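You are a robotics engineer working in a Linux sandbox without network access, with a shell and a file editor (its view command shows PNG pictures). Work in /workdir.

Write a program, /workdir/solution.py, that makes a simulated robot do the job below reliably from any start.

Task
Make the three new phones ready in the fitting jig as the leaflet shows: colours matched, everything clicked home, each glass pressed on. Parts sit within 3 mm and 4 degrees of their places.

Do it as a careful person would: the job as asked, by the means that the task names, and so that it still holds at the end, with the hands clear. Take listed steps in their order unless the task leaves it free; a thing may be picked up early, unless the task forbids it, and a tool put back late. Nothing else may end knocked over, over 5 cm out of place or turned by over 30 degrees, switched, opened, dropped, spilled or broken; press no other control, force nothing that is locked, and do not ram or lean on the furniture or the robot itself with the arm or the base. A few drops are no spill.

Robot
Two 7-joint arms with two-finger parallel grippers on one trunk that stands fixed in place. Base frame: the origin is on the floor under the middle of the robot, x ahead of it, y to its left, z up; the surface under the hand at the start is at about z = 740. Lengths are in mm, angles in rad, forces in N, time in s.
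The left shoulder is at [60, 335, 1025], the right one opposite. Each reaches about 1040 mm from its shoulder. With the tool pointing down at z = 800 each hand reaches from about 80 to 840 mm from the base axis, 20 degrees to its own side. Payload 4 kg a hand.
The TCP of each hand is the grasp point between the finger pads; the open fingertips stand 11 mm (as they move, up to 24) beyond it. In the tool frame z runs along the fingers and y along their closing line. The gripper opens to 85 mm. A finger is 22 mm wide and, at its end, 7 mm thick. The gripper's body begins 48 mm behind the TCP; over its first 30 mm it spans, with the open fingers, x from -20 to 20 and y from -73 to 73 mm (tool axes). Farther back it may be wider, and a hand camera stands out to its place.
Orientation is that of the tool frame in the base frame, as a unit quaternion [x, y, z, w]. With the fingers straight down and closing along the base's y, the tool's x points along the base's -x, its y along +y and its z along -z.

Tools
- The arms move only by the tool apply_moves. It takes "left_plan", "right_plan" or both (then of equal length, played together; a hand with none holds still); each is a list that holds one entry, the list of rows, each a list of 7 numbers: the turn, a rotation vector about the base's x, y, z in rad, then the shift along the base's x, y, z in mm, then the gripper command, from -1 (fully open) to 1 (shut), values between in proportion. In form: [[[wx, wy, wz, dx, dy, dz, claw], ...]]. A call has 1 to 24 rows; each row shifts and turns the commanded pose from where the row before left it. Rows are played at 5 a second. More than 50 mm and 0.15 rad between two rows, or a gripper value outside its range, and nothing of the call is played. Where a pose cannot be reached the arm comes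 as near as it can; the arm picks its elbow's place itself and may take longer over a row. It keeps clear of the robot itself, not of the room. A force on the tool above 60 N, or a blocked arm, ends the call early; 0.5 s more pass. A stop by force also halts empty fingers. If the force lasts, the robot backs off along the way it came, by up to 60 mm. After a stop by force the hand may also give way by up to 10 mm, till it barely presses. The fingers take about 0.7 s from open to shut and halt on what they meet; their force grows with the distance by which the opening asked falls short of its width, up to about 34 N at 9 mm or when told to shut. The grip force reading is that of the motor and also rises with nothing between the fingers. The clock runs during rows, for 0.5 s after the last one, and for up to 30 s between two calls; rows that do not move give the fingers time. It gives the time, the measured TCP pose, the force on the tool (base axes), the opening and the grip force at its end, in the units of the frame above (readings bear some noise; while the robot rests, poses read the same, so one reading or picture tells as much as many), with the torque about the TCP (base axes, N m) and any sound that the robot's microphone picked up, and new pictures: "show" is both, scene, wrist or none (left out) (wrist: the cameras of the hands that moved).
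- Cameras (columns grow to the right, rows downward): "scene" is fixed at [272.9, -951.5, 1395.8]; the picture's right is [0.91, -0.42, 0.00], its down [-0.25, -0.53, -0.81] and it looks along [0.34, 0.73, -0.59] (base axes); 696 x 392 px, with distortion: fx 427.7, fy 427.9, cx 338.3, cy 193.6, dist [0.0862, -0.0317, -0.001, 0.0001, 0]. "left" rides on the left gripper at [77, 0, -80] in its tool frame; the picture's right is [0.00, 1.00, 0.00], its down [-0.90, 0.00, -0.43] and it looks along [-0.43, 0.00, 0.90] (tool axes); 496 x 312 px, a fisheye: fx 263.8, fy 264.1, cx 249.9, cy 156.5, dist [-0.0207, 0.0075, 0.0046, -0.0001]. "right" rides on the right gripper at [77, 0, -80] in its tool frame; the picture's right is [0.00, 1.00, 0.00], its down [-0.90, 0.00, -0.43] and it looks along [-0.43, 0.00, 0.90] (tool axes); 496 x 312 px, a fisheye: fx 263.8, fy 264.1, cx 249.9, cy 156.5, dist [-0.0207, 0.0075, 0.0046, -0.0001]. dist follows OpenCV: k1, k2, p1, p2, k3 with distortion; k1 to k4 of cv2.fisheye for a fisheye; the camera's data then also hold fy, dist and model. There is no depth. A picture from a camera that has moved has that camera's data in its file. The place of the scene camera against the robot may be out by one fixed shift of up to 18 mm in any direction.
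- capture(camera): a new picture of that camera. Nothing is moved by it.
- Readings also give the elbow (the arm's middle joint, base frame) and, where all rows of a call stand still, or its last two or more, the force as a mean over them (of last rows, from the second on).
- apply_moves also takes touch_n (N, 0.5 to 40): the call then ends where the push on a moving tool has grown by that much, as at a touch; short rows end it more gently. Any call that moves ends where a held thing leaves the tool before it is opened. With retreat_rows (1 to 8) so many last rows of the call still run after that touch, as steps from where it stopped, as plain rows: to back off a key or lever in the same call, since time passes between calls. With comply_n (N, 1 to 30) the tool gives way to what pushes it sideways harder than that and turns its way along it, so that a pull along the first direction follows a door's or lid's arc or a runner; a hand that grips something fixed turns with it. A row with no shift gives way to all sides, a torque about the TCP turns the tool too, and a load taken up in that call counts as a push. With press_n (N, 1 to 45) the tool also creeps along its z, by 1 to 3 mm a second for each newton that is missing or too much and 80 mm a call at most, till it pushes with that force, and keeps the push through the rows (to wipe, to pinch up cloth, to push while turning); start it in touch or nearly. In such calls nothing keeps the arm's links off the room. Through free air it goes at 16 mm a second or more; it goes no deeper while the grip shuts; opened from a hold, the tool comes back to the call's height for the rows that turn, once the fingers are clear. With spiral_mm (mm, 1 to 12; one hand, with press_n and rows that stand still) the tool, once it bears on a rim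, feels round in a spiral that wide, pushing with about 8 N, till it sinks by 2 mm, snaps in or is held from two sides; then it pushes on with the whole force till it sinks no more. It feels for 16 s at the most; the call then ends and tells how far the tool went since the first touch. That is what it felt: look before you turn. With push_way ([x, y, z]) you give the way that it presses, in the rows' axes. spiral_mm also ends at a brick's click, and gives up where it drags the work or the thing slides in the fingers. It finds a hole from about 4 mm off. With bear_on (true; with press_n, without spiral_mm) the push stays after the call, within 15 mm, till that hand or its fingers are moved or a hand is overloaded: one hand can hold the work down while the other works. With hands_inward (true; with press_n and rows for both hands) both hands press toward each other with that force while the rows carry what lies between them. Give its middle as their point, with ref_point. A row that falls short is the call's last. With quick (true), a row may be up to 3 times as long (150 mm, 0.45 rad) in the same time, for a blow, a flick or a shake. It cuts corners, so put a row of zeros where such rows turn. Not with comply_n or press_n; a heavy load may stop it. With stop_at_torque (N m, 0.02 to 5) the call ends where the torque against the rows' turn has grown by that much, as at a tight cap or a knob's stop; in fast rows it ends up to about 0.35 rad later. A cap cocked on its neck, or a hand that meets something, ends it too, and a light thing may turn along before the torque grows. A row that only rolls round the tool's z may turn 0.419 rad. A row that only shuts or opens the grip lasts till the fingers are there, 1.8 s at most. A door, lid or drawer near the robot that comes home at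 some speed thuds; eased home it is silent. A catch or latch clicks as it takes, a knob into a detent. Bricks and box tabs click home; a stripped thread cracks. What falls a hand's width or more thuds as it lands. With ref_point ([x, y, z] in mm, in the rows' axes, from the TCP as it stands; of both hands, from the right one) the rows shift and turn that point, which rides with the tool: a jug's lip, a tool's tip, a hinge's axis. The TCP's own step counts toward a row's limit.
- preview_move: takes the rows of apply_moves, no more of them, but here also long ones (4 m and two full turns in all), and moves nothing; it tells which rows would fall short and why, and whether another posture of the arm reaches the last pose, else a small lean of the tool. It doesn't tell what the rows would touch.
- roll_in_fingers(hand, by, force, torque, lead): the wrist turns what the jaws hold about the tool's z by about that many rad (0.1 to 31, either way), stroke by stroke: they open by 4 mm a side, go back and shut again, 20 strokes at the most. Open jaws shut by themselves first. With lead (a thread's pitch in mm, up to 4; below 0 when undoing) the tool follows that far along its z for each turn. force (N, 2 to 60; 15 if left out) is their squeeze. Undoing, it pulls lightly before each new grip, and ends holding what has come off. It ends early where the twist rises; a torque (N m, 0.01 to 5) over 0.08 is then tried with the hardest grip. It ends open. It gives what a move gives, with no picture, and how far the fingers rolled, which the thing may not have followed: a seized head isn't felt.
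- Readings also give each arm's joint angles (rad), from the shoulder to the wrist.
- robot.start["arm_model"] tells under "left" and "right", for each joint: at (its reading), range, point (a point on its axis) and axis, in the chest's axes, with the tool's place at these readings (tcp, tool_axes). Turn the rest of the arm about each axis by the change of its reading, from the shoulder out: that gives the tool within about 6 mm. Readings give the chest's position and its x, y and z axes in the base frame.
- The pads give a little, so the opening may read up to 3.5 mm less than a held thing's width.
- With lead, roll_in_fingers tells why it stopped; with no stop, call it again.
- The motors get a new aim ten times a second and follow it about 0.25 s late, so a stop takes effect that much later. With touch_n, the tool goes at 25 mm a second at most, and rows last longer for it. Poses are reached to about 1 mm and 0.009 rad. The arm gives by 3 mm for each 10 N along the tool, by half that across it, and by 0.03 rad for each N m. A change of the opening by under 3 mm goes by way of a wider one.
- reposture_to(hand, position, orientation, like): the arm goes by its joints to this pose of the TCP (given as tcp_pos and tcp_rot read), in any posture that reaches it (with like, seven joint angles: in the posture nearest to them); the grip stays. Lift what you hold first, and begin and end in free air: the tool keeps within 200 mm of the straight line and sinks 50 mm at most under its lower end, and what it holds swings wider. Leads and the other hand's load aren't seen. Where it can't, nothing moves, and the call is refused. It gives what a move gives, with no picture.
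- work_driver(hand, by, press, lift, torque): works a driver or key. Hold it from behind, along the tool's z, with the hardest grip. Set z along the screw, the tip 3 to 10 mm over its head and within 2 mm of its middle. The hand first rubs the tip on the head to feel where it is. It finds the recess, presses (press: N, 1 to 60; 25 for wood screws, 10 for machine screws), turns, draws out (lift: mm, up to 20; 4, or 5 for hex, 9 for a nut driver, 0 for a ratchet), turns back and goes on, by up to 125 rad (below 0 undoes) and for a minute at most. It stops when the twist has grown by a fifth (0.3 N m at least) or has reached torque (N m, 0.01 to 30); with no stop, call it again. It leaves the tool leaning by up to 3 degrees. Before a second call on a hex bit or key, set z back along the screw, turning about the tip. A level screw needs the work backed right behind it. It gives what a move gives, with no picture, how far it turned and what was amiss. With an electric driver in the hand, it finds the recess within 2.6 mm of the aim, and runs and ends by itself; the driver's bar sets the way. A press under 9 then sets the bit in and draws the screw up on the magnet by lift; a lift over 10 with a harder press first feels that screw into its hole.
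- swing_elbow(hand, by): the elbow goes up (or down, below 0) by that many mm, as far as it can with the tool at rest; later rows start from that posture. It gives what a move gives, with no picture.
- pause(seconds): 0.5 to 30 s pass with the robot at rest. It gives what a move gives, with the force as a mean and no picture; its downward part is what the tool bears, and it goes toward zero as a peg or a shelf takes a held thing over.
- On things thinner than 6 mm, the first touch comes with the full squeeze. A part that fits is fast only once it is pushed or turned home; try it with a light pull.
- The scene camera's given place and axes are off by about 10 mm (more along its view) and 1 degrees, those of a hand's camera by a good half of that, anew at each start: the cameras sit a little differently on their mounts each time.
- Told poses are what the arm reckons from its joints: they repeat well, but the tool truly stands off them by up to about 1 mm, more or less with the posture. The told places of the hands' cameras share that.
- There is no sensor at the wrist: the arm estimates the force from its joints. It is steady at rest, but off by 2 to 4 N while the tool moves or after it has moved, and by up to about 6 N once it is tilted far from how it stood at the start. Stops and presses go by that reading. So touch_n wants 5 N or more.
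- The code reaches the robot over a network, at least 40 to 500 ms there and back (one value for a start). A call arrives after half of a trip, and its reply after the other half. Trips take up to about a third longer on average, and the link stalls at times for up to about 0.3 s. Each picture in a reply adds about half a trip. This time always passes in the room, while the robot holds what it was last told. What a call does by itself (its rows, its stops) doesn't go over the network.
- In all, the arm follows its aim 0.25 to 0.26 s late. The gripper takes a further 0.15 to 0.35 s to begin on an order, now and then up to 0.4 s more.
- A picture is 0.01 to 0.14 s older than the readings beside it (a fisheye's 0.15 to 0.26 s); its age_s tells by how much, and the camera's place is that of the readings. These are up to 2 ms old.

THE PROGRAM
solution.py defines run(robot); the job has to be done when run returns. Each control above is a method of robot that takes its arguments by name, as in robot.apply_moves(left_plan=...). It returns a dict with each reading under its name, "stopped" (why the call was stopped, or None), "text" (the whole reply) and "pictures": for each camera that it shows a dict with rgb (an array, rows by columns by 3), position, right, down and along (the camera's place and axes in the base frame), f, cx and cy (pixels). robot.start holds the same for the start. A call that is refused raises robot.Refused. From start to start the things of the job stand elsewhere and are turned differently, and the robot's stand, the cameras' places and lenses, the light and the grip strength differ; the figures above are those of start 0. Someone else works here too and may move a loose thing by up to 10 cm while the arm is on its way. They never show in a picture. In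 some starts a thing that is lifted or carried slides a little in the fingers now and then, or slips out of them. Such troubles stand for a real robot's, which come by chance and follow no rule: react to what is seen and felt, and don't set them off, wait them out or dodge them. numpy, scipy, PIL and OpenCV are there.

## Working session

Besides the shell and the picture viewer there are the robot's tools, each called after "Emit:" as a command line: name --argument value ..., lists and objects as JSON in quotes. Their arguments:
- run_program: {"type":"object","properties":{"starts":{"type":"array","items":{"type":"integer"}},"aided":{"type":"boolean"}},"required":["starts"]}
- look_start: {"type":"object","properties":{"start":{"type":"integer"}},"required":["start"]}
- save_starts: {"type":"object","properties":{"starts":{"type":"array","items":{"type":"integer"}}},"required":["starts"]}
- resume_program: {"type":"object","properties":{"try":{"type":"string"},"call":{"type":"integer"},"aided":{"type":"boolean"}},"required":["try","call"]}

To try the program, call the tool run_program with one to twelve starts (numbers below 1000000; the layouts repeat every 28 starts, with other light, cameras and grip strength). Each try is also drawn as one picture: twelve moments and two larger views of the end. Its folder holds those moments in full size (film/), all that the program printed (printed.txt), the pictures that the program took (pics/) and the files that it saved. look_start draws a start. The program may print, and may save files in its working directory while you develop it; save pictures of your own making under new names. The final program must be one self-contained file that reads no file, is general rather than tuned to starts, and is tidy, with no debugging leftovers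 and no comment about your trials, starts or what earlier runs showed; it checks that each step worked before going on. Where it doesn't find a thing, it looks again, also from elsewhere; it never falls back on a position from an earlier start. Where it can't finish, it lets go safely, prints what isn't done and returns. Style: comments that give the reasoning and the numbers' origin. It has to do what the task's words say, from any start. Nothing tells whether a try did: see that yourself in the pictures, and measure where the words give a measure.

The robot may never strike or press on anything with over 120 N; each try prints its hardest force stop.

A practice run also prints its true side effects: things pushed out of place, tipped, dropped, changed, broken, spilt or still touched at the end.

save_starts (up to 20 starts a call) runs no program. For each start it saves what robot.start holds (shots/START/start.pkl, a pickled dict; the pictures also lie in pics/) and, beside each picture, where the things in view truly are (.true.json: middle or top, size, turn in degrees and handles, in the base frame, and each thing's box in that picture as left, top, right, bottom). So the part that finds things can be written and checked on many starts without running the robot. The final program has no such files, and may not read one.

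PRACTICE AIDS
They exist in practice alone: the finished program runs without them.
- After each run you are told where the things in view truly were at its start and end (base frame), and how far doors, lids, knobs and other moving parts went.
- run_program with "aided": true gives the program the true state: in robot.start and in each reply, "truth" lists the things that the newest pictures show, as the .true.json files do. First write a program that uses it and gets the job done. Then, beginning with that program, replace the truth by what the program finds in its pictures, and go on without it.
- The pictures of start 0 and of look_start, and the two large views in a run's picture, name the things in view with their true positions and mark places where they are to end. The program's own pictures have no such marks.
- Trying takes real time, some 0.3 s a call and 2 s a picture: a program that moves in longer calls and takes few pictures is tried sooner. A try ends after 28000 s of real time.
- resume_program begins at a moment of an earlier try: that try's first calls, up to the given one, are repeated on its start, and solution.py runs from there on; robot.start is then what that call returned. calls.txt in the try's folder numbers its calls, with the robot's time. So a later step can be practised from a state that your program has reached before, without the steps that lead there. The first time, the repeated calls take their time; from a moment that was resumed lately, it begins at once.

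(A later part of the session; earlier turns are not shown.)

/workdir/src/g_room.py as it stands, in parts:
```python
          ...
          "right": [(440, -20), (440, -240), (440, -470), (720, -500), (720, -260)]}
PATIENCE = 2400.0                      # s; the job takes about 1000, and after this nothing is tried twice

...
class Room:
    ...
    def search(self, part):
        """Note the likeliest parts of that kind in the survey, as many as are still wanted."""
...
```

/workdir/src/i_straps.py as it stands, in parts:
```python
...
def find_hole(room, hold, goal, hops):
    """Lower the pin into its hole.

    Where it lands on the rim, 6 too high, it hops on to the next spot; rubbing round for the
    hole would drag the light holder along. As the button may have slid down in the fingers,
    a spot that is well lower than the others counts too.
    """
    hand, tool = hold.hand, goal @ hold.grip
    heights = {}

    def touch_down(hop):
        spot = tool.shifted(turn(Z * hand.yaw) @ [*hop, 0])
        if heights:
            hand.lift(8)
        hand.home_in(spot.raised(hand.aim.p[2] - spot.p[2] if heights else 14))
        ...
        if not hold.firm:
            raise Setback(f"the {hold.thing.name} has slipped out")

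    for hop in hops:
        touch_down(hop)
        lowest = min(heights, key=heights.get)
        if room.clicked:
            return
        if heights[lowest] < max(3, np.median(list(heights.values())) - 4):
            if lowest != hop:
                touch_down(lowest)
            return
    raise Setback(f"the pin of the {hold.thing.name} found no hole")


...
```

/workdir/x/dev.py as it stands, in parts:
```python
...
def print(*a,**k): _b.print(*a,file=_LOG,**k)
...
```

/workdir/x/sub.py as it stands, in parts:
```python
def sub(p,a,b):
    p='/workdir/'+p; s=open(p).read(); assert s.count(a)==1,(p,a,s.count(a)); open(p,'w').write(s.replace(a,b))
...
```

View /workdir/v/m.png

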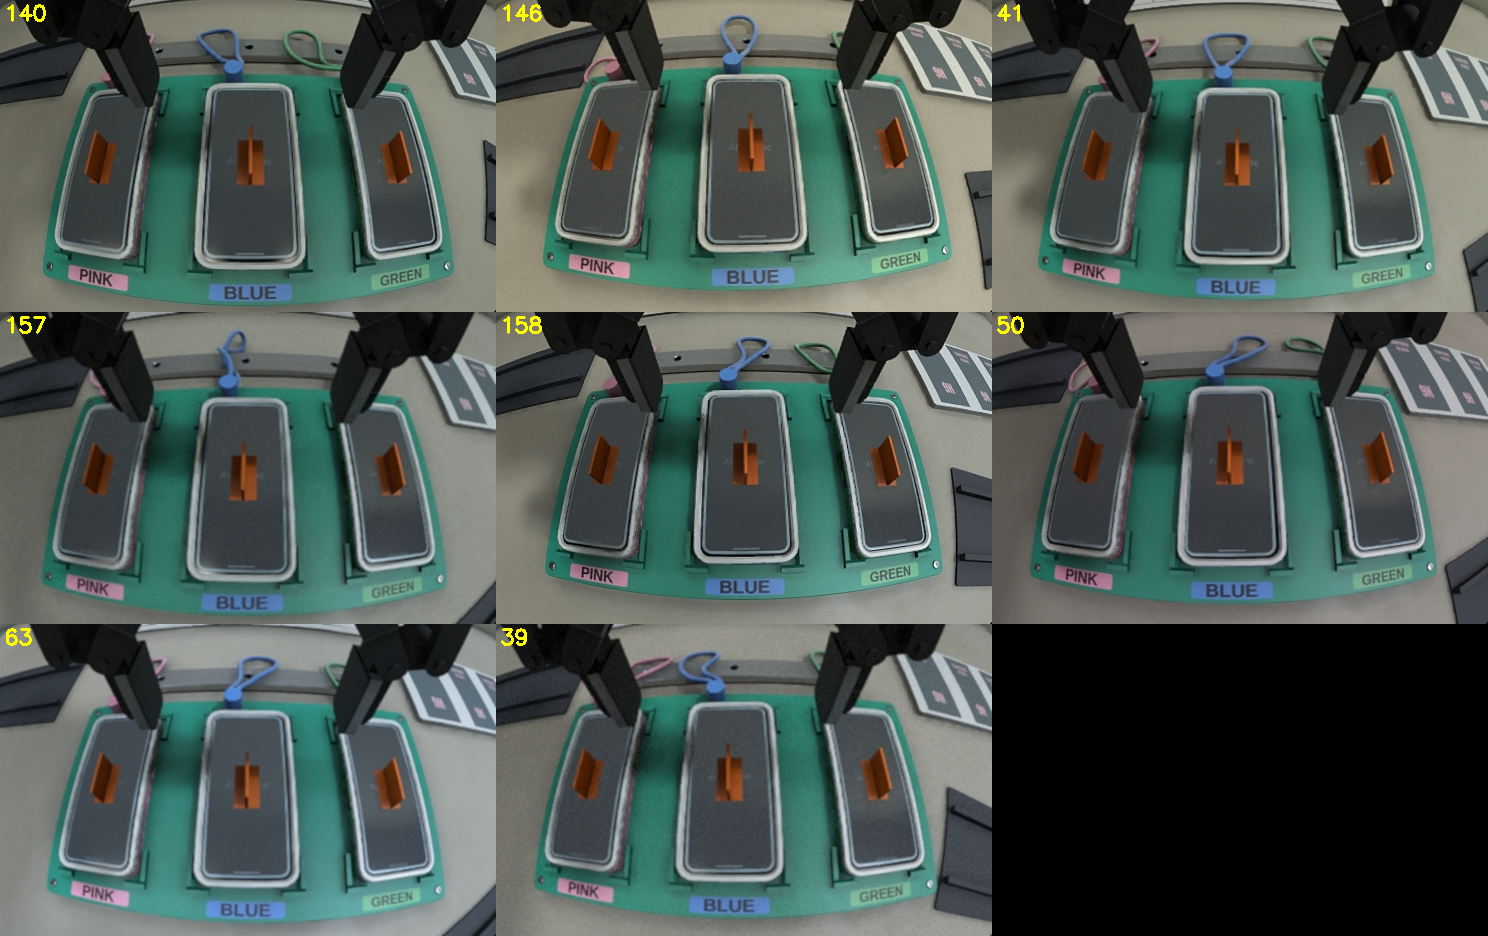

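```bash
cd /workdir && for s in 140 146; do echo "--- $s"; grep -v "stops so far" runs/032_start$s/log.txt | awk '/== pin [a-z]* t=/{f=1} f' | cut -c1-130 | head -75; done; echo; grep -v "stops so far" runs/032_start39/log.txt | grep -B9 -A12 "does not lie inside" | cut -c1-160
```

```text
--- 140
== pin pink t=783.5 pic 105
   p105 button score 0.66 near [694.4 -30.1] [693.7 -29.8 758.4] y-0.1 t4.2
   plan right pick 4 put 0 goal [644.3  -2.1 766. ] y0.0 t0.0
   took w13.9
      >> r t 814.5 [644.5  -2.  791.3] ['heard: snap']
   hole at [0.2 0.1 1.1]
   release [644.5  -2.  767.1] y0.0 t0.1 F [-0.8, 0.8, 3.2] w13.6->56.0 joints 7
   p109 button score 0.65 near [644.5  -2. ] [644.1  -2.4 766.9] y-0.0 t0.9
== pin blue t=829.2 pic 112
   p112 button score 0.63 near [ 694.7 -113.3] [ 694.7 -114.6  760.5] y-0.1 t6.9
   plan right pick 1 put 7 goal [ 644.5 -102.1  766. ] y0.0 t0.0
   took w13.9
      >> r t 855.4 [ 646.6 -101.7  794.1] ['TOUCH']
      >> r t 861.3 [ 646.  -102.4  794.3] ['TOUCH']
      >> r t 866.2 [ 648.8 -101.9  797.9] ['TOUCH']
      >> r t 872.5 [ 647.5 -100.8  793.8] ['TOUCH']
      >> r t 878.6 [ 647.2 -103.2  793.6] ['TOUCH']
      >> r t 883.3 [ 644.1 -102.3  798.8] ['TOUCH']
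      >> r t 889.3 [ 651.3 -101.7  799.1] ['TOUCH']
Setback: the pin of the blue strap's button found no hole.
      >> r t 901.0 [ 420.1 -105.1  773.2] ['TOUCH']
   release [ 420.1 -119.6  753.9] y-90.3 t43.2 F [-0.9, 3.2, 0.8] w13.9->28.0 joints 7
== pin blue t=903.5 pic 116
   p116 button score 0.61 near [ 420.1 -119.6] [ 426.3 -116.9  748.1] y-20.7 t90.8
== park blue t=912.4 pic 119
   p119 button score 0.62 near [ 426.3 -116.9] [ 426.7 -116.9  747.9] y-21.1 t87.6
   plan right pick 5 put 39 goal [ 420.  -120.   751.1] y168.9 t43.0
   took w13.6
   release [ 420.1 -119.7  751.8] y169.1 t42.9 F [-0.7, 3.1, 3.7] w13.6->28.0 joints 7
   p123 button score 0.64 near [ 420.1 -119.7] [ 422.3 -119.9  749.9] y161.0 t48.9
   plan right pick 19 put 29 goal [ 694.  -114.1  757. ] y-15.0 t0.0
   took w13.6
      >> r t 1003.3 [ 694.9 -116.9  783.6] ['TOUCH']
   hole at [-0.3 -0.2  0.9]
   release [ 693.8 -114.3  757.9] y-15.4 t0.1 F [-0.4, 0.1, 2.2] w13.6->56.0 joints 7
   p127 button score 0.66 near [ 693.8 -114.3] [ 692.9 -113.2  757.8] y-15.1 t4.3
Setback: the blue strap's button had to be set upright first.
== pin blue t=1016.5 pic 130
   p130 button score 0.60 near [ 692.9 -113.2] [ 692.9 -113.9  757.9] y-15.0 t2.4
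   plan right pick 2 put 0 goal [ 644.5 -102.1  766. ] y0.0 t0.0
   took w13.6
      >> r t 1041.7 [ 644.1 -102.1  791.7] ['heard: snap', 'TOUCH']
   hole at [-0.4  0.   1.5]
   release [ 644.3 -102.1  767.5] y0.0 t0.5 F [-0.7, 1.3, 0.5] w13.6->56.0 joints 8
   p134 button score 0.50 near [ 644.3 -102.1] [ 644.6 -101.3  765.5] y-15.0 t3.4
== pin green t=1051.5 pic 137
   p137 button score 0.62 near [ 694.9 -198.1] [ 694.5 -198.2  757.8] y-0.0 t3.9
   plan right pick 3 put 7 goal [ 644.6 -202.1  766. ] y0.0 t0.0
   took w13.9
      >> r t 1084.8 [ 648.3 -201.1  791.9] ['TOUCH']
   hole at [1.  0.8 1.9]
      >> r t 1086.4 [ 647.1 -201.4  791.5] ['heard: snap']
      press 13.0 {} moved [-1.3 -0.3 -0.4] F [0.5, 2.4, 5.3]
   release [ 644.4 -201.5  767.5] y0.1 t0.4 F [0.5, 2.4, 5.3] w13.6->56.0 joints 9
   p141 button score 0.58 near [ 644.4 -201.5] [ 643.9 -201.2  766.6] y-0.0 t1.3
   p144 misfit 1.3 goal [573.  -13.8 761.8] y0.1 t0.0 glass [571.7 -13.4 761.8] y0.2 t0.0 
   p145 misfit 1.0 goal [ 573.2 -114.6  761.8] y0.1 t0.0 glass [ 574.2 -114.8  761.8] y0.2 t0.0 
   p146 misfit 1.1 goal [ 572.1 -214.   761.8] y-0.3 t0.0 glass [ 572.3 -213.   761.8] y-0.3 t0.0 
All three phones are ready.
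END t 1117.0 pics 147 wall 2432 cpu 104
--- 146
== pin pink t=735.7 pic 105
   p105 button score 0.61 near [692.5  70.3] [692.5  69.9 756.4] y45.0 t3.7
   plan left pick 3 put 0 goal [643.1  98.1 766. ] y0.0 t0.0
   took w14.0
      >> l t 778.0 [643.3  97.7 789.3] ['heard: snap']
   hole at [ 0.2 -0.4 -0.9]
   release [643.4  97.8 765.1] y0.3 t0.3 F [0.7, -0.9, 2.8] w13.6->56.0 joints 7
   p109 button score 0.66 near [643.4  97.8] [644.2  97.1 766.9] y0.1 t4.8
== pin blue t=795.0 pic 112
   p112 button score 0.66 near [694.9 -14.1] [692.6 -14.1 758.6] y30.1 t5.3
   plan left pick 5 put 0 goal [643.3  -1.9 766. ] y0.0 t0.0
   took w13.6
      >> l t 828.7 [643.5  -2.6 791.8] ['heard: snap', 'TOUCH']
   hole at [ 0.2 -0.7  1.6]
   release [643.6  -2.6 767.6] y-0.2 t0.2 F [-0.4, -1.8, -0.2] w13.6->56.0 joints 8
   p116 button score 0.62 near [643.6  -2.6] [643.4  -1.6 766.7] y-30.0 t3.6
== pin green t=843.9 pic 119
   p119 button score 0.52 near [ 693.8 -100. ] [ 693.5 -100.2  760.4] y-0.2 t7.0
   plan right pick 3 put 7 goal [ 644.7 -102.6  766. ] y0.0 t0.0
   took w14.0
      >> r t 877.3 [ 647.  -102.4  794.2] ['TOUCH']
      >> r t 882.9 [ 645.9 -102.8  794.1] ['TOUCH']
      >> r t 887.9 [ 649.1 -103.   799. ] ['TOUCH']
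      >> r t 893.9 [ 647.8 -101.   798.1] ['TOUCH']
      >> r t 899.9 [ 648.1 -103.9  797.5] ['TOUCH']
      >> r t 905.8 [ 644.9 -102.5  799.1] ['TOUCH']
      >> r t 911.9 [ 651.1 -102.2  799.4] ['TOUCH']
Setback: the pin of the green strap's button found no hole.
      >> r t 927.8 [ 429.8 -110.2  772.4] ['TOUCH']
   release [ 419.5 -100.1  753. ] y135.1 t42.9 F [-0.7, -2.1, 0.2] w14.0->28.0 joints 8
== pin green t=930.5 pic 123
   p123 button score 0.49 near [ 419.5 -100.1] [ 417.9 -100.1  749.1] y168.1 t58.7
   plan right pick 21 put 34 goal [ 644.7 -101.9  766.4] y-30.0 t3.4
   took w13.6
      >> r t 973.7 [ 648.9 -107.   795.9] ['TOUCH']
      >> r t 979.7 [ 648.9 -108.6  795. ] ['TOUCH']
      >> r t 985.8 [ 647.6 -105.5  795.9] ['TOUCH']
      >> r t 992.0 [ 647.1 -108.2  795.6] ['TOUCH']
      >> r t 998.6 [ 650.  -105.7  795.9] ['TOUCH']
      >> r t 1004.6 [ 650.2 -109.9  794.6] ['TOUCH']
      >> r t 1010.5 [ 647.5 -103.9  795.9] ['TOUCH']
Setback: the pin of the green strap's button found no hole.
   release [ 420.3 -100.2  751.8] y-67.8 t43.1 F [-0.3, -1.3, 2.8] w13.6->28.0 joints 8
== pin green t=1023.4 pic 127
   p127 button score 0.50 near [ 420.3 -100.2] [423.7 -95.1 749.1] y-54.8 t56.0
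   plan right pick 18 put 33 goal [ 644.7 -101.9  766.4] y-0.0 t3.4
   took w13.6
      >> r t 1066.3 [ 645.3 -106.7  792.1] ['heard: snap', 'TOUCH']
   hole at [-0.7 -0.7  0.3]
   release [ 644.  -102.6  766.7] y-0.1 t3.5 F [0.4, -0.9, 0.4] w13.6->56.0 joints 9
   p131 button score 0.58 near [ 644.  -102.6] [ 644.6 -102.1  765. ] y-45.1 t3.9
   p134 misfit 0.4 goal [572.6  85.7 761.8] y-0.4 t0.0 glass [572.6  85.8 761.8] y-0.1 t0.0 
   p135 misfit 0.4 goal [572.  -13.5 761.8] y0.3 t0.0 glass [571.8 -13.6 761.8] y0.6 t0.0 
   p136 misfit 0.4 goal [ 572.1 -114.3  761.8] y-0.1 t0.0 glass [ 572.5 -114.3  761.8] y179.5 t0.0 
All three phones are ready.
END t 1104.7 pics 137 wall 2466 cpu 98

   p105 misfit 1.5 goal [622.1 -65.3 761.8] y0.2 t0.0 glass [622.4 -65.1 761.8] y1.4 t0.0 
== glass -> green t=726.9 pic 106
   p106 find True glass [ 784.6 -459.5  748. ] y-8.1 t0.0 
   took right w2.0 pitch 8 tool yaw -187 glass [ 784.7 -458.6  748. ] y-7.5 t0.0 
   p108 in hand [ 0.1  0.8 -0. ] [ 0.  -0.  -3.1] 
      >> r t 759.3 [ 625.8 -165.9  791.6] ['TOUCH']
   touch err [0.1 0.4 0.5] rot [-1.9  2.2 -1.3] F [-0.5, -0.4, 1.7]
   release [ 622.5 -165.1  762.4] y-0.1 t0.2 F [-0.5, -0.4, 1.7] w2.0->30.0 joints 6
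   p109 misfit 2.2 goal [ 622.6 -165.5  761.8] y-0.2 t0.0 glass [ 621.9 -165.6  764. ] y-0.5 t0.0 
Setback: the glass does not lie inside its bumper.
== glass -> green t=764.5 pic 110
   p110 find True glass [ 622.3 -165.3  761.8] y0.9 t0.0 
   took right w2.0 pitch 0 tool yaw 0 glass [ 622.9 -165.1  761.8] y0.8 t0.0 
   p112 in hand [-0.3  0.6 -0. ] [ 0.  -0.  -1.5] 
   touch err [0.8 0.5 0.4] rot [ 2.   6.  -2.6] F [-1.9, -0.7, 4.4]
   release [ 623.2 -164.3  762.2] y0.3 t0.4 F [-1.9, -0.7, 4.4] w2.0->30.0 joints 6
   p113 misfit 0.8 goal [ 622.6 -164.6  761.8] y0.5 t0.0 glass [ 623.3 -164.4  761.8] y0.4 t0.0 
      press 25.0 {} moved [ 0.   0.1 -0.2] F [-1.0, -2.2, 8.7]
   pushed [ 622.3 -165.4  762.5] joints 6
   p114 misfit 1.0 goal [ 622.2 -164.5  761.8] y0.4 t0.0 glass [ 622.9 -164.3  761.8] y1.2 t0.0 
== pin pink t=799.6 pic 115
   p115 button score 0.55 near [744.  20.] [742.8  19.1 758.7] y-30.1 t5.0
```

```bash
cd /workdir && cat > t38.py <<'EOF'
import glob,re,numpy as np
n=0
for f in sorted(glob.glob('runs/02[0-9]_*/log.txt')+glob.glob('runs/03[0-9]_*/log.txt')):
    seq=None;mode=''
    for l in open(f):
        if l.startswith('=='): mode=' '.join(l.split()[1:3])
        if re.match(r'\s+took w',l): seq=[]; continue
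        if seq is None: continue
        m=re.search(r'>> . t \S+ \[(.*?)\] .*TOUCH',l)
        if m: seq.append(float(m.group(1).split()[2])); continue
        if 'hole at' in l or 'no hole' in l:
            n+=1
            if len(seq)>=3:
                fire=next((k for k in range(1,len(seq)+1) if min(seq[:k])<sorted(seq[:k])[-2:][0]-3.5),None)
                print(f.split('/')[1],mode,np.round(np.array(seq)-min(seq),1).tolist(),'| new rule fires at',fire,'|',l.strip()[:40])
            seq=None
        elif 'release' in l or 'Setback' in l: seq=None
print(n)
EOF
python3 t38.py
```

```text
021_start57 park blue [4.7, 5.6, 0.0] | new rule fires at 3 | hole at [-1.9  0.9  2.2]
021_start59 park green [3.0, 1.9, 3.6, 2.4, 2.7, 0.0, 3.6, 3.2, 0.0, 3.7, 3.6, 3.1, 3.6, 3.6, 0.7, 3.5, 3.6] | new rule fires at 7 | Setback: the pin of the green strap's bu
021_start59 park green [2.1, 1.7, 1.7, 1.9, 1.9, 2.0, 0.4, 2.0, 2.0, 2.0, 1.7, 1.7, 0.6, 1.9, 1.9, 0.0] | new rule fires at None | hole at [-1.8 -3.7  2.8]
021_start59 pin green [2.9, 5.1, 0.0] | new rule fires at None | hole at [0.2 1.7 1. ]
021_start60 park green [2.0, 2.0, 1.9, 1.9, 2.2, 2.0, 1.2, 2.0, 1.8, 1.9, 2.0, 2.2, 0.0, 2.0, 1.9, 1.7, 1.5] | new rule fires at None | Setback: the pin of the green strap's bu
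021_start62 pin pink [5.9, 6.0, 0.0] | new rule fires at 3 | hole at [-2.1  0.   1.5]
021_start62 pin green [6.4, 6.4, 6.1, 5.3, 5.5, 0.0] | new rule fires at 6 | hole at [4.2 0.4 3.1]
021_start62 pin green [0.5, 0.0, 0.1, 0.3] | new rule fires at None | hole at [-0.2  1.4  0. ]
021_start64 park pink [4.8, 5.0, 0.0] | new rule fires at 3 | hole at [ 0.5 -2.4  1.7]
021_start64 park blue [4.6, 5.1, 0.0] | new rule fires at 3 | hole at [-1.4  1.1  0.8]
021_start64 park green [5.3, 5.4, 0.0] | new rule fires at 3 | hole at [-1.4 -1.1  1.7]
021_start64 pin blue [0.0, 0.4, 4.7, 0.0, 0.1, 5.3, 4.5] | new rule fires at 6 | Setback: the pin of the blue strap's but
021_start64 pin blue [4.9, 4.8, 0.0] | new rule fires at 3 | hole at [-1.6  1.3  2. ]
021_start66 park blue [4.1, 5.0, 5.4, 5.3, 4.5, 5.2, 5.4, 0.0] | new rule fires at 8 | hole at [ 1.6 -2.4  1.2]
021_start68 park blue [5.3, 5.5, 0.0] | new rule fires at 3 | hole at [-1.5  0.9  0.7]
021_start68 park pink [5.4, 3.4, 5.9, 5.8, 5.5, 0.0] | new rule fires at 6 | hole at [-0.7  2.8  1.4]
021_start72 pin blue [5.0, 4.4, 6.2, 0.0] | new rule fires at 4 | hole at [-1.1 -0.9  1. ]
021_start73 park blue [2.5, 2.3, 2.2, 2.2, 2.1, 2.2, 0.0] | new rule fires at None | hole at [ 0.8 -3.4  1.2]
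021_start73 park green [3.7, 3.7, 3.3, 4.0, 3.8, 3.8, 0.0] | new rule fires at 7 | hole at [-0.4 -3.2  0.5]
021_start74 park blue [4.1, 4.2, 0.0] | new rule fires at 3 | hole at [-1.  -2.1  0.6]
021_start75 park green [4.2, 5.7, 5.0, 0.0] | new rule fires at 4 | hole at [-1.7  0.4  3.1]
021_start75 pin pink [6.0, 6.4, 0.0] | new rule fires at 3 | hole at [-1.7  0.8  3.1]
021_start75 pin green [0.1, 0.0, 5.1, 0.3, 5.0, 4.9, 5.2, 3.4] | new rule fires at 5 | hole at [-1.6  0.5  7.5]
026_start100 park blue [5.0, 5.1, 5.4, 3.4, 5.1, 2.6, 5.4, 5.2, 0.0] | new rule fires at 9 | hole at [-1.8  1.4  1.2]
026_start101 park green [5.5, 5.5, 4.0, 5.8, 3.8, 5.6, 5.4, 5.6, 5.6, 0.0] | new rule fires at 10 | hole at [-2.1 -1.2  0.8]
026_start103 park pink [5.6, 2.9, 5.7, 5.8, 5.4, 5.9, 5.7, 5.6, 0.0] | new rule fires at 9 | hole at [2.2 1.1 2.3]
026_start85 park blue [2.8, 5.2, 0.0] | new rule fires at None | hole at [-0.9  1.3  1.9]
026_start85 park green [4.1, 4.5, 1.7, 3.8, 4.4, 4.7, 0.0] | new rule fires at 7 | hole at [-0.4 -2.6  2.3]
026_start86 park green [5.5, 5.7, 0.0] | new rule fires at 3 | hole at [1.  1.8 1.2]
026_start86 park pink [5.9, 5.9, 0.0] | new rule fires at 3 | hole at [-1.1  1.3  0.8]
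026_start93 park green [3.3, 5.1, 0.0] | new rule fires at None | hole at [ 0.  -1.   1.1]
026_start99 park blue [3.9, 4.5, 0.0] | new rule fires at 3 | hole at [-1.3 -0.2  1.9]
026_start99 park green [3.8, 5.4, 5.1, 0.0] | new rule fires at 4 | hole at [ 2.  -1.3  1.2]
028_start123 pin pink [5.9, 5.7, 4.4, 5.6, 0.0] | new rule fires at 5 | hole at [-1.7  1.   1. ]
028_start126 park blue [5.3, 5.5, 0.0] | new rule fires at 3 | hole at [ 1.8 -1.3 -0. ]
028_start129 park blue [3.9, 4.1, 2.6, 0.0] | new rule fires at 4 | hole at [-1.   1.7  0.6]
028_start129 park green [2.4, 2.6, 2.7, 0.0] | new rule fires at None | hole at [-1.5 -1.6  2.3]
028_start129 park blue [5.2, 2.8, 4.6, 3.5, 5.0, 2.7, 4.0, 1.8, 1.6, 3.6, 1.7, 1.7, 4.0, 1.8, 1.5, 1.4, 0.0] | new rule fires at 16 | Setback: the pin of the blue strap's but
028_start129 park blue [5.3, 5.6, 5.6, 5.6, 5.8, 5.5, 5.3, 5.7, 5.6, 5.5, 5.7, 5.5, 0.0] | new rule fires at 13 | hole at [-3.1  5.   0.7]
028_start129 park blue [5.0, 4.0, 5.2, 5.3, 5.1, 0.0] | new rule fires at 6 | hole at [-2.1  2.5  2. ]
028_start129 park blue [0.0, 0.0, 0.4, 0.6, 0.4, 0.3, 1.0, 0.7, 0.1, 0.5, 0.3, 0.8, 0.9, 0.4, 0.8, 0.8, 0.6] | new rule fires at None | Setback: the pin of the blue strap's but
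028_start129 park blue [0.8, 0.0, 1.0, 0.8, 0.6] | new rule fires at None | hole at [0.2 3.  0.9]
028_start130 park pink [6.6, 6.4, 6.6, 6.7, 6.6, 6.4, 6.9, 6.6, 6.8, 6.6, 6.6, 0.0] | new rule fires at 12 | hole at [ 6.1 -0.4  3.6]
028_start130 park green [1.7, 2.3, 1.5, 1.2, 2.1, 2.3, 1.1, 2.4, 2.4, 2.2, 0.0, 2.3, 2.5, 2.5, 2.4, 2.3, 0.4] | new rule fires at None | Setback: the pin of the green strap's bu
028_start130 park green [0.5, 0.8, 0.5, 0.0, 1.1, 1.1, 0.7, 1.1, 0.9, 0.8, 0.5, 1.0, 0.8, 1.1, 1.0, 0.7, 0.7] | new rule fires at None | Setback: the pin of the green strap's bu
028_start130 park green [1.9, 1.9, 0.5, 1.2, 1.9, 1.7, 1.3, 1.9, 1.8, 1.8, 0.0] | new rule fires at None | hole at [-2.5 -0.4  2.9]
028_start130 park pink [3.2, 2.6, 1.6, 1.1, 0.0, 0.6, 0.0, 0.1, 0.5, 0.0, 0.4, 0.0, 0.1, 0.3, 2.0] | new rule fires at None | Setback: the pin of the pink strap's but
028_start130 park pink [0.3, 0.2, 0.2, 0.2, 0.2, 0.0, 0.1, 0.3, 0.3, 0.2, 0.5, 0.4, 0.2, 0.4, 0.4, 0.2, 0.1] | new rule fires at None | Setback: the pin of the pink strap's but
028_start130 park pink [0.2, 0.3, 0.3, 0.2, 0.4, 0.4, 0.2, 0.4, 0.3, 0.5, 0.2, 0.2, 0.3, 0.0, 0.3, 0.3, 0.2] | new rule fires at None | Setback: the pin of the pink strap's but
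028_start130 pin green [4.6, 4.9, 0.0] | new rule fires at 3 | hole at [-1.   1.6  2.1]
028_start130 park pink [5.2, 5.0, 5.4, 5.2, 0.0] | new rule fires at 5 | hole at [ 2.1 -0.1  2.1]
028_start130 park pink [3.1, 3.0, 3.1, 3.5, 0.0] | new rule fires at None | hole at [1.7 0.8 0. ]
029_start125 park blue [3.3, 5.6, 0.0] | new rule fires at None | hole at [ 0.4 -1.2  1.1]
030_start21 park green [3.3, 5.2, 0.0] | new rule fires at None | hole at [-1.4 -0.1  2. ]
030_start22 park green [2.8, 4.8, 0.0] | new rule fires at None | hole at [-1.3  1.4  2. ]
030_start25 park pink [3.9, 3.4, 4.4, 4.2, 4.5, 2.7, 4.6, 3.9, 0.0] | new rule fires at 9 | hole at [0.4 2.4 1.9]
030_start26 park green [4.7, 4.5, 5.1, 0.0] | new rule fires at 4 | hole at [1.5 0.1 4. ]
030_start26 pin pink [0.2, 0.3, 0.0] | new rule fires at None | hole at [-0.2 -1.3  1.5]
030_start27 park green [0.0, 5.0, 5.6, 0.1] | new rule fires at 3 | hole at [ 0.2 -0.4  4.5]
032_start140 pin blue [0.5, 0.7, 4.3, 0.2, 0.0, 5.2, 5.5] | new rule fires at 6 | Setback: the pin of the blue strap's but
032_start146 pin green [0.1, 0.0, 4.9, 4.0, 3.4, 5.0, 5.3] | new rule fires at 4 | Setback: the pin of the green strap's bu
032_start146 pin green [1.3, 0.4, 1.3, 1.0, 1.3, 0.0, 1.3] | new rule fires at None | Setback: the pin of the green strap's bu
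032_start157 park blue [2.0, 1.9, 0.0, 2.0, 2.0, 1.9] | new rule fires at None | hole at [-2.7  0.3  0.5]
032_start39 park pink [4.9, 5.4, 3.2, 5.0, 5.2, 5.4, 0.0] | new rule fires at 7 | hole at [-0.5 -2.6  3.9]
032_start41 park pink [4.4, 5.1, 5.4, 5.1, 4.3, 5.3, 5.4, 0.0] | new rule fires at 8 | hole at [ 1.5 -2.5  1.1]
321
```

```bash
cd /workdir && python3 - <<'EOF'
exec(open('x/sub.py').read())
E,H,I,J,G='src/e_parts.py','src/h_flat.py','src/i_straps.py','src/j_job.py','src/g_room.py'
sub(I,"""    Where it lands on the rim, 6 too high, it hops on to the next spot; rubbing round for the
    hole would drag the light holder along. As the button may have slid down in the fingers,
    a spot that is well lower than the others counts too.
""","""    Where it lands on the rim, 5 or 6 too high, it hops on to the next spot; rubbing round for
    the hole would drag the light holder along. As the button may sit lower in the fingers than
    planned, a spot that is well lower than two others counts too.
""")
sub(I,"max(3, np.median(list(heights.values())) - 4)","max(3, sorted(heights.values())[-2:][0] - 3.5)")
sub(G,"PATIENCE = 2400.0                      # s; the job takes about 1000, and after this nothing is tried twice",
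      "PATIENCE = 2400.0                      # s, over two minutes for each of the 18 moves; then nothing is tried twice")
EOF
cat src/c_view.py src/d_jig.py
```

```text
# ---------------------------------------------------------------- pictures

# Hue as a direction in the plane of log(red/green) and log(blue/green), with the table's
# colour at the origin: (middle, half the range), read off histograms of the pictures.
HUES = {"pink": (0.55, 0.45), "blue": (2.35, 0.40), "teal": (3.22, 0.26),
        "green": (3.85, 0.36), "orange": (5.7, 0.62)}
COLOURS = ("pink", "blue", "green")


def sample(image, uv):
    """Bilinear values of an image at pixel positions of any shape."""
    flat = uv.reshape(-1, 2).astype(np.float32)
    padded = np.concatenate([flat, np.zeros((-len(flat) % 512, 2), np.float32)]).reshape(-1, 512, 2)
    values = cv2.remap(image, padded, None, cv2.INTER_LINEAR, borderMode=cv2.BORDER_CONSTANT)
    return values.reshape(-1, *image.shape[2:])[:len(flat)].reshape(uv.shape[:-1] + image.shape[2:])


class View:
    """A hand camera's picture, with the pose and the opening of the hand that took it."""

    def __init__(self, picture, hand):
        self.picture, self.hand = picture, hand
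        self.tool, self.opening = hand.pose, hand.width
        u, _, v = np.linalg.svd(np.array([picture[k] for k in ("right", "down", "along")], float).T)
        self.told = Pose(np.array(picture["position"], float), u @ v)
        self.features, self.cameras = {}, {}

    @property
    def camera(self):
        key = self.hand.mount.tobytes()
        if key not in self.cameras:
            self.cameras = {key: self.told.varied(self.hand.mount)}
        return self.cameras[key]

    def project(self, points, camera=None):
        """Pixels of points, by the fisheye model of OpenCV."""
        q = (camera or self.camera).local(points)
        off_axis = np.hypot(q[..., 0], q[..., 1]) + 1e-9
        theta = np.minimum(np.arctan2(off_axis, q[..., 2]), 1.5)
        lens = self.picture
        scale = theta * np.polyval([*lens["dist"][3::-1], 1.0], theta ** 2) / off_axis
        return q[..., :2] * scale[..., None] * [lens["f"], lens["fy"]] + [lens["cx"], lens["cy"]]

    @cached_property
    def clear(self):
        """1 where the picture shows the room, 0 on its border and on the hand's own fingers."""
        mask = np.zeros(self.picture["rgb"].shape[:2], np.float32)
        mask[3:-3, 3:-3] = 1
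        inner, tip = self.opening / 2, tip_reach(self.opening)
        finger = [(12, inner - 1, tip + 1), (12, inner + 9, tip + 1), (12, inner + 17, tip - 10),
                  (14, inner + 20, tip - 40), (12, inner - 1, tip - 40)]
        links = [(18, max(inner - 6, 0), tip - 40), (18, inner + 28, tip - 39), (18, inner + 40, tip - 60),
                 (18, 66, -70), (18, max(inner - 30, 0), -70)]
        for solid, side in product((finger, links), (1, -1)):
            corners = [(x * end, y * side, z) for x, y, z in solid for end in (1, -1)]
            hull = cv2.convexHull(self.project(self.tool.place(corners)).round().astype(np.int32))
            cv2.fillConvexPoly(mask, hull, 0.0)
        return mask

    @cached_property
    def rgb(self):
        """The picture with the table's colour as (1, 1, 1); the 4 tames the grain in the dark."""
        smooth = cv2.GaussianBlur(self.picture["rgb"].astype(np.float32), (0, 0), 0.6)
        return ((smooth + 4) / (self.hand.white + 4)).astype(np.float32)

    @cached_property
    def chroma(self):
        """Saturation and hue. Shade scales all three channels alike and so changes neither."""
        log = np.log(self.rgb)
        red, blue = log[..., 0] - log[..., 1], log[..., 2] - log[..., 1]
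        return np.hypot(red, blue), np.arctan2(blue, red)

    def feature(self, name):
        """An image that is high on things of that colour or of any, on the jig's grey pads, or on
        edges; "light" and "dark" are log brightness."""
        if name not in self.features:
            saturation, hue = self.chroma
            if name in HUES:
                middle, half = HUES[name]
                image = (ramp(saturation, 0.14, 0.34) * ramp(abs(wrap(hue - middle)), half + 0.1, half - 0.1)
                         * ramp(self.rgb.max(2), 0.15, 0.25))
            elif name == "saturation":
                image = saturation
            elif name == "pad":
                image = 1 - ramp(saturation, 0.2, 0.8)
            elif name == "edges":
                log = cv2.GaussianBlur(np.log(self.rgb), (0, 0), 0.8)
                slope = np.linalg.norm(np.dstack([cv2.Sobel(log, -1, 1, 0), cv2.Sobel(log, -1, 0, 1)]), axis=2) / 8
                image = np.tanh(slope / (4 * np.median(slope[self.clear > 0]) + 0.01))
            else:
                image = np.log(self.rgb.mean(2)) * {"light": 1, "dark": -1}[name]
            self.features[name] = image
        return self.features[name]

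    def chart(self, name, points):
        """A feature at points in the room, and whether the camera has a fair view of them."""
        uv, eye = self.project(points), self.camera.p
        steep = flat_distance(points, eye) < 1.6 * (eye[2] - points[..., 2])
        return sample(self.feature(name), uv), steep & (sample(self.clear, uv) > 0.99)

    def table_colour(self):
        """The commonest colour of the picture: a median, drawn to the pixels of like hue."""
        pixels = self.picture["rgb"][self.clear > 0] + 4.0
        white = np.median(pixels, axis=0)
        for limit in (0.3, 0.15, 0.08):
            white = np.median(pixels[np.ptp(np.log(pixels / white), axis=1) < limit], axis=0)
        return white - 4


class Survey:
    """Several pictures as one: each point is taken from the nearest camera that sees it."""

    def __init__(self, views):
        self.views = views

    def chart(self, name, points):
        values, nearest = np.zeros(points.shape[:-1], np.float32), np.full(points.shape[:-1], np.inf)
        for view, rows in product(self.views, np.array_split(np.arange(len(points)), 1 + points.size // 200000)):
            value, seen = view.chart(name, points[rows])
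            distance = np.where(seen, np.linalg.norm(points[rows] - view.camera.p, axis=-1), np.inf)
            values[rows] = np.where(distance < nearest[rows], value, values[rows])
            nearest[rows] = np.minimum(distance, nearest[rows])
        return values, nearest < np.inf

    def view_of(self, point):
        """The picture that shows most of what lies round a point, and the nearest of those."""
        area = level_grid(point, 70, 70, 14.0)
        return max(self.views, key=lambda view: view.chart("light", area)[1].mean()
                   - np.linalg.norm(view.camera.p - point) / 500)


def level_grid(centre, half_x, half_y, step):
    """Points of a level plane through centre, rows along x and columns along y."""
    xs, ys = np.arange(-half_x, half_x + 1e-6, step), np.arange(-half_y, half_y + 1e-6, step)
    return np.stack(np.broadcast_arrays(xs[:, None], ys[None, :], 0.0), axis=-1) + centre


# ---------------------------------------------------------------- fitting edges

@dataclass
class Edge:
    """Points along an edge of a thing, in its own frame; the normals point outward.

    The feature is high on the inner side, or, with `line`, only on the edge itself.
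    """
    feature: str
    points: np.ndarray
    normals: np.ndarray
    tangents: np.ndarray = None        # level edges need none
    line: bool = False
    least: float = 0.25                # the smallest step of the feature that counts

    def __post_init__(self):
        if self.tangents is None:
            self.tangents = np.cross(Z, self.normals)

    def only(self, keep):
        return replace(self, points=self.points[keep], normals=self.normals[keep], tangents=self.tangents[keep])


def wall_edge(feature, points, normals, foot, rim, eye, **more):
    """An upright wall's silhouette: at its foot where the eye sees the wall, else at its rim."""
    hidden = ((eye - points) * normals).sum(1) < 0
    return Edge(feature, points + np.where(hidden, rim, foot)[:, None] * Z, normals, **more)


def box_edge(feature, low, high, eye, step):
    """A box's silhouette: the edges between a face that the eye sees and one that it doesn't."""
    ends, axes, found = np.array([low, high], float), np.eye(3), []
    for k, p, q in product(range(3), (0, 1), (0, 1)):
        i, j = (k + 1) % 3, (k + 2) % 3
        faces = (2 * p - 1) * axes[i], (2 * q - 1) * axes[j]
        corner = ends[p, i] * axes[i] + ends[q, j] * axes[j]
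        if ((eye - corner) @ faces[0] > 0) != ((eye - corner) @ faces[1] > 0):
            found += [(corner + t * axes[k], unit(faces[0] + faces[1]), axes[k])
                      for t in np.arange(ends[0, k] + step, ends[1, k] - step / 2, step)]
    return Edge(feature, *np.array(found).transpose(1, 0, 2))


@dataclass
class Matches:
    """Points of an edge, and where a picture shows it across each of them."""
    view: View
    points: np.ndarray
    target: np.ndarray
    across: np.ndarray
    found: np.ndarray
    visible: np.ndarray

    def misses(self, pose, camera=None):
        return ((self.view.project(pose.place(self.points), camera) - self.target) * self.across).sum(1)


def match_edge(view, edge, pose, radius):
    """Search the picture across an edge, `radius` pixels each way from where it is expected."""
    uv, ahead, outside = view.project(pose.place([edge.points, edge.points + 0.5 * edge.tangents,
                                                  edge.points + 0.5 * edge.normals]))
    along = unit(ahead - uv)
    across = along[:, ::-1] * [-1, 1]
    across *= np.sign(((outside - uv) * across).sum(1))[:, None]
    steps = np.arange(-radius - 3, radius + 3.1, 0.5)
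    spots = (uv[:, None, None] + steps[:, None, None] * across[:, None, None]
             + np.array([-1.0, 0.0, 1.0])[:, None] * along[:, None, None])
    profile = sample(view.feature(edge.feature), spots).mean(2)
    clear = cv2.erode(sample(view.clear, spots[:, :, 1]), np.ones((1, 9))) > 0.99
    if edge.line:
        # Of two clear lines the nearer one wins, not the brighter one.
        rise = profile - np.maximum(np.roll(profile, 4, 1), np.roll(profile, -4, 1))
        strength = np.minimum(rise, 2.5 * edge.least) + 0.2 * edge.least * np.tanh(5 * rise)
    else:
        rise = np.roll(profile, 3, 1) - np.roll(profile, -3, 1)
        strength = np.minimum(rise, 4 * edge.least) + 0.1 * rise
    score = strength * clear * (abs(steps) <= radius) * (1 - 0.4 * (steps / radius) ** 2)
    rows, best = np.arange(len(uv)), score.argmax(1).clip(6, len(steps) - 7)
    # The features are not linear in the light, so the edge's exact place is taken from the
    # colours themselves: the middle of their change from the inner side to the outer one.
    colours = sample(view.rgb, spots).mean(2)[rows[:, None], best[:, None] + np.arange(-5, 6)]
    if edge.line:
        grey = colours.mean(2)[:, 1:-1]
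        weight = np.maximum(grey - np.maximum(grey[:, :1], grey[:, -1:]), 0)
    else:
        change = (colours[:, 2:] - colours[:, :-2]) * unit(colours[:, 8] - colours[:, 2])[:, None]
        weight = np.maximum(change.sum(2), 0) ** 2
    offset = steps[best] + (weight @ np.arange(-2, 2.1, 0.5)) / (weight.sum(1) + 1e-9)
    return Matches(view, edge.points, uv + offset[:, None] * across, across,
                   score[rows, best] > edge.least, clear[:, len(steps) // 2])


def robust_step(misses, spread, start, tolerance):
    """Parameters that make misses(parameters) small, drawn toward zero by their spread."""
    value, spread = np.array(start, float), np.asarray(spread, float)
    for _ in range(4):
        now = misses(value)
        slopes = np.stack([(misses(value + 0.1 * axis) - now) / 0.1 for axis in np.eye(len(value))], 1)
        weights = 1 / (1 + (now / tolerance) ** 2) ** 2
        normal = slopes.T @ (slopes * weights[:, None]) + np.diag(spread ** -2)
        value -= np.linalg.solve(normal, slopes.T @ (weights * now) + value * spread ** -2)
    return value


def fit_edges(thing, guess, views, spread, radii=(10, 6, 3, 2)):
    """The pose near guess at which a thing's edges lie on those in the pictures, and the share
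    of their visible points that do. `spread` tells how far it may be off on each of its axes."""
    change = np.zeros(6)
    for radius in radii:
        now = guess.varied(change)
        matches = [match_edge(view, edge, now, radius) for view in views
                   for edge in thing.edges(now.local(view.camera.p)) if len(edge.points)]

        def misses(six):
            pose = guess.varied(six)
            return np.concatenate([m.misses(pose)[m.found] for m in matches])

        change = robust_step(misses, spread, change, 0.5 * radius)
    visible = sum(m.visible.sum() for m in matches)
    total = sum(len(m.points) for m in matches)
    return guess.varied(change), (abs(misses(change)) < 1.0).sum() / max(visible, 0.5 * total)


# ---------------------------------------------------------------- the jig

JIG_TOP = TABLE + 12
JIG_SIZE = (173.0, 305.0)
BAYS = (100.0, 0.0, -100.0)            # their middles along the jig's y
HOLDER_TOP, HOLE_PITCH = TABLE + 10, 85.0


def pad_edge():
    """The straight parts of the three dark pads' edges, clear of the corner brackets."""
    points, normals = rounded_outline(124, 60, 0.1, 3.5)
    free = (abs(points[:, 0]) < 39) | (abs(points[:, 1]) < 15)
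    return Edge("pad", np.concatenate([points[free] + y * Y for y in BAYS]),
                np.tile(normals[free], (3, 1)))


def find_jig(view):
    """The jig's rough pose from its teal plate, if the picture shows all of it."""
    step = 2.0
    grid = level_grid([600, 0, JIG_TOP], 300, 450, step)
    teal, seen = view.chart("teal", grid)
    plate = cv2.morphologyEx(((teal > 0.5) & seen).astype(np.uint8), cv2.MORPH_CLOSE, np.ones((5, 5)))
    plate = cv2.morphologyEx(plate, cv2.MORPH_OPEN, np.ones((4, 4)))
    for contour in cv2.findContours(plate, cv2.RETR_EXTERNAL, cv2.CHAIN_APPROX_SIMPLE)[0]:
        (x, y), sides, degrees = cv2.minAreaRect(contour[..., ::-1].copy())
        if np.allclose(np.sort(sides) * step, JIG_SIZE, rtol=0.12):
            yaw = np.radians(degrees + 90 * (sides[0] > sides[1]))
            return Pose.level(*(grid[0, 0] + step * np.array([x, y, 0])), wrap(2 * yaw) / 2)
    return None


def fit_mount(hand, jig, views):
    """Solve for the camera's mount and the jig's place together.

    Shifted views fix the mount's turn, turned views its shift; the jig's known height
    fixes the rest. Gives the share of the pads' edges that the result explains.
    """
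    pads, value = pad_edge(), np.zeros(9)

    def posed(value):
        return jig.varied([*value[6:8], 0, 0, 0, value[8]])

    # The first picture, from high up, gave the jig; it settles before the others join.
    for count, radius in [(1, 8), (1, 4), (99, 16), (99, 12), (99, 8), (99, 5), (99, 3), (99, 2), (99, 2)]:
        matches = [match_edge(view, pads, posed(value), radius) for view in views[:count]]

        def misses(value):
            return np.concatenate([m.misses(posed(value), m.view.told.varied(value[:6]))[m.found]
                                   for m in matches])

        value = robust_step(misses, [4, 4, 8, 8, 8, 8, 10, 10, 30], value, 0.5 * radius)
        hand.mount = value[:6]
    hand.jig = posed(value)
    return (abs(misses(value)) < 1.0).sum() / max(sum(m.visible.sum() for m in matches), 1)


def calibrate(hand):
    """Find the jig and how the camera sits on this hand. Gives the pictures that it took."""
    for x, y in ((590, -30), (590, 150), (590, -200), (470, 0), (700, 0)):
        hand.travel(hand.view_pose(np.array([x, y, JIG_TOP]), 330), 920)
        views = [hand.look()]
        hand.white = views[0].table_colour()
        jig = find_jig(views[0])
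        if jig is None:
            continue
        target = jig.place([0, 30 * hand.sign, 0])
        for yaw, height, aside in ((0, 170, 0.35), (0, 140, -0.2), (1.0, 190, 0), (2.1, 190, 0),
                                   (np.pi, 150, 0.3), (np.pi, 180, -0.3)):
            hand.travel(hand.view_pose(target, height, 0.3, aside, hand.sign * yaw), 800)
            views.append(hand.look())
        if fit_mount(hand, jig, views) > 0.6:
            return views
    raise Setback("the jig was not found")


def mean_chart(views, feature, points):
    """A feature at points of the jig's frame, averaged over the pictures that show them."""
    values, seen = map(np.array, zip(*(view.chart(feature, view.hand.jig.place(points)) for view in views)))
    return (values * seen).sum(0) / np.maximum(seen.sum(0), 1)


def read_labels(views):
    """Which bay is for which colour, from the coloured labels along the jig's near edge."""
    label = level_grid([-77, 0, 0], 4, 24, 2.0)
    shown = {(colour, y): mean_chart(views, colour, label + y * Y).mean() for colour in COLOURS for y in BAYS}
    order = max(permutations(BAYS), key=lambda ys: sum(shown[pair] for pair in zip(COLOURS, ys)))
    return dict(zip(COLOURS, order))


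def find_holder(views):
    """The strap holder's top in the jig's frame: a bar behind it with three dark holes."""
    step = 0.5
    grid = level_grid([150, 0, HOLDER_TOP - JIG_TOP], 55, 180, step)
    dark = mean_chart(views, "dark", grid).astype(np.float32)
    # The holes are 6 across. A cord may hide one, so no single hole counts for too much.
    dots = np.tanh(2 * (cv2.GaussianBlur(dark, (0, 0), 1.5 / step) - cv2.GaussianBlur(dark, (0, 0), 4 / step)))
    best = (0.0, None)
    for yaw in np.arange(-0.15, 0.151, 0.005):
        rows, columns = np.round(HOLE_PITCH / step * heading(yaw + np.pi / 2)[:2]).astype(int)
        score = sum(np.roll(dots, (k * rows, k * columns), (0, 1)) for k in (-1, 0, 1))
        score[:, :columns] = score[:, -columns:] = 0
        at = np.unravel_index(score.argmax(), score.shape)
        if score[at] > best[0]:
            best = (score[at], Pose.level(*grid[at], yaw))
    if best[0] < 0.9:
        raise Setback("the strap holder was not found")
    return best[1]


def find_leaflet(views, holder):
    """The middle of the leaflet's foot in the jig's frame: the clearest line of its length."""
    step = 2.0
    grid = level_grid([holder.p[0] + 140, 0, TABLE + 4 - JIG_TOP], 120, 400, step)
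    edges = mean_chart(views, "edges", grid).astype(np.float32)
    lines = edges - (np.roll(edges, 5, 0) + np.roll(edges, -5, 0)) / 4 - 0.25
    best = (-np.inf, None)
    for yaw in np.arange(-0.2, 0.201, 0.01):
        along = np.arange(-LEAFLET_HALF, LEAFLET_HALF + 1, step)[:, None] / step * heading(yaw + np.pi / 2)[:2]
        kernel = np.zeros((61, len(along) + 10), np.float32)
        kernel[tuple(np.round(along + np.array(kernel.shape) // 2).astype(int).T)] = 1
        score = cv2.filter2D(lines, -1, kernel, borderType=cv2.BORDER_CONSTANT)
        if score.max() > best[0]:
            best = (score.max(), Pose.level(*grid[np.unravel_index(score.argmax(), score.shape)] - [2, 0, 4], yaw))
    return best[1]
```

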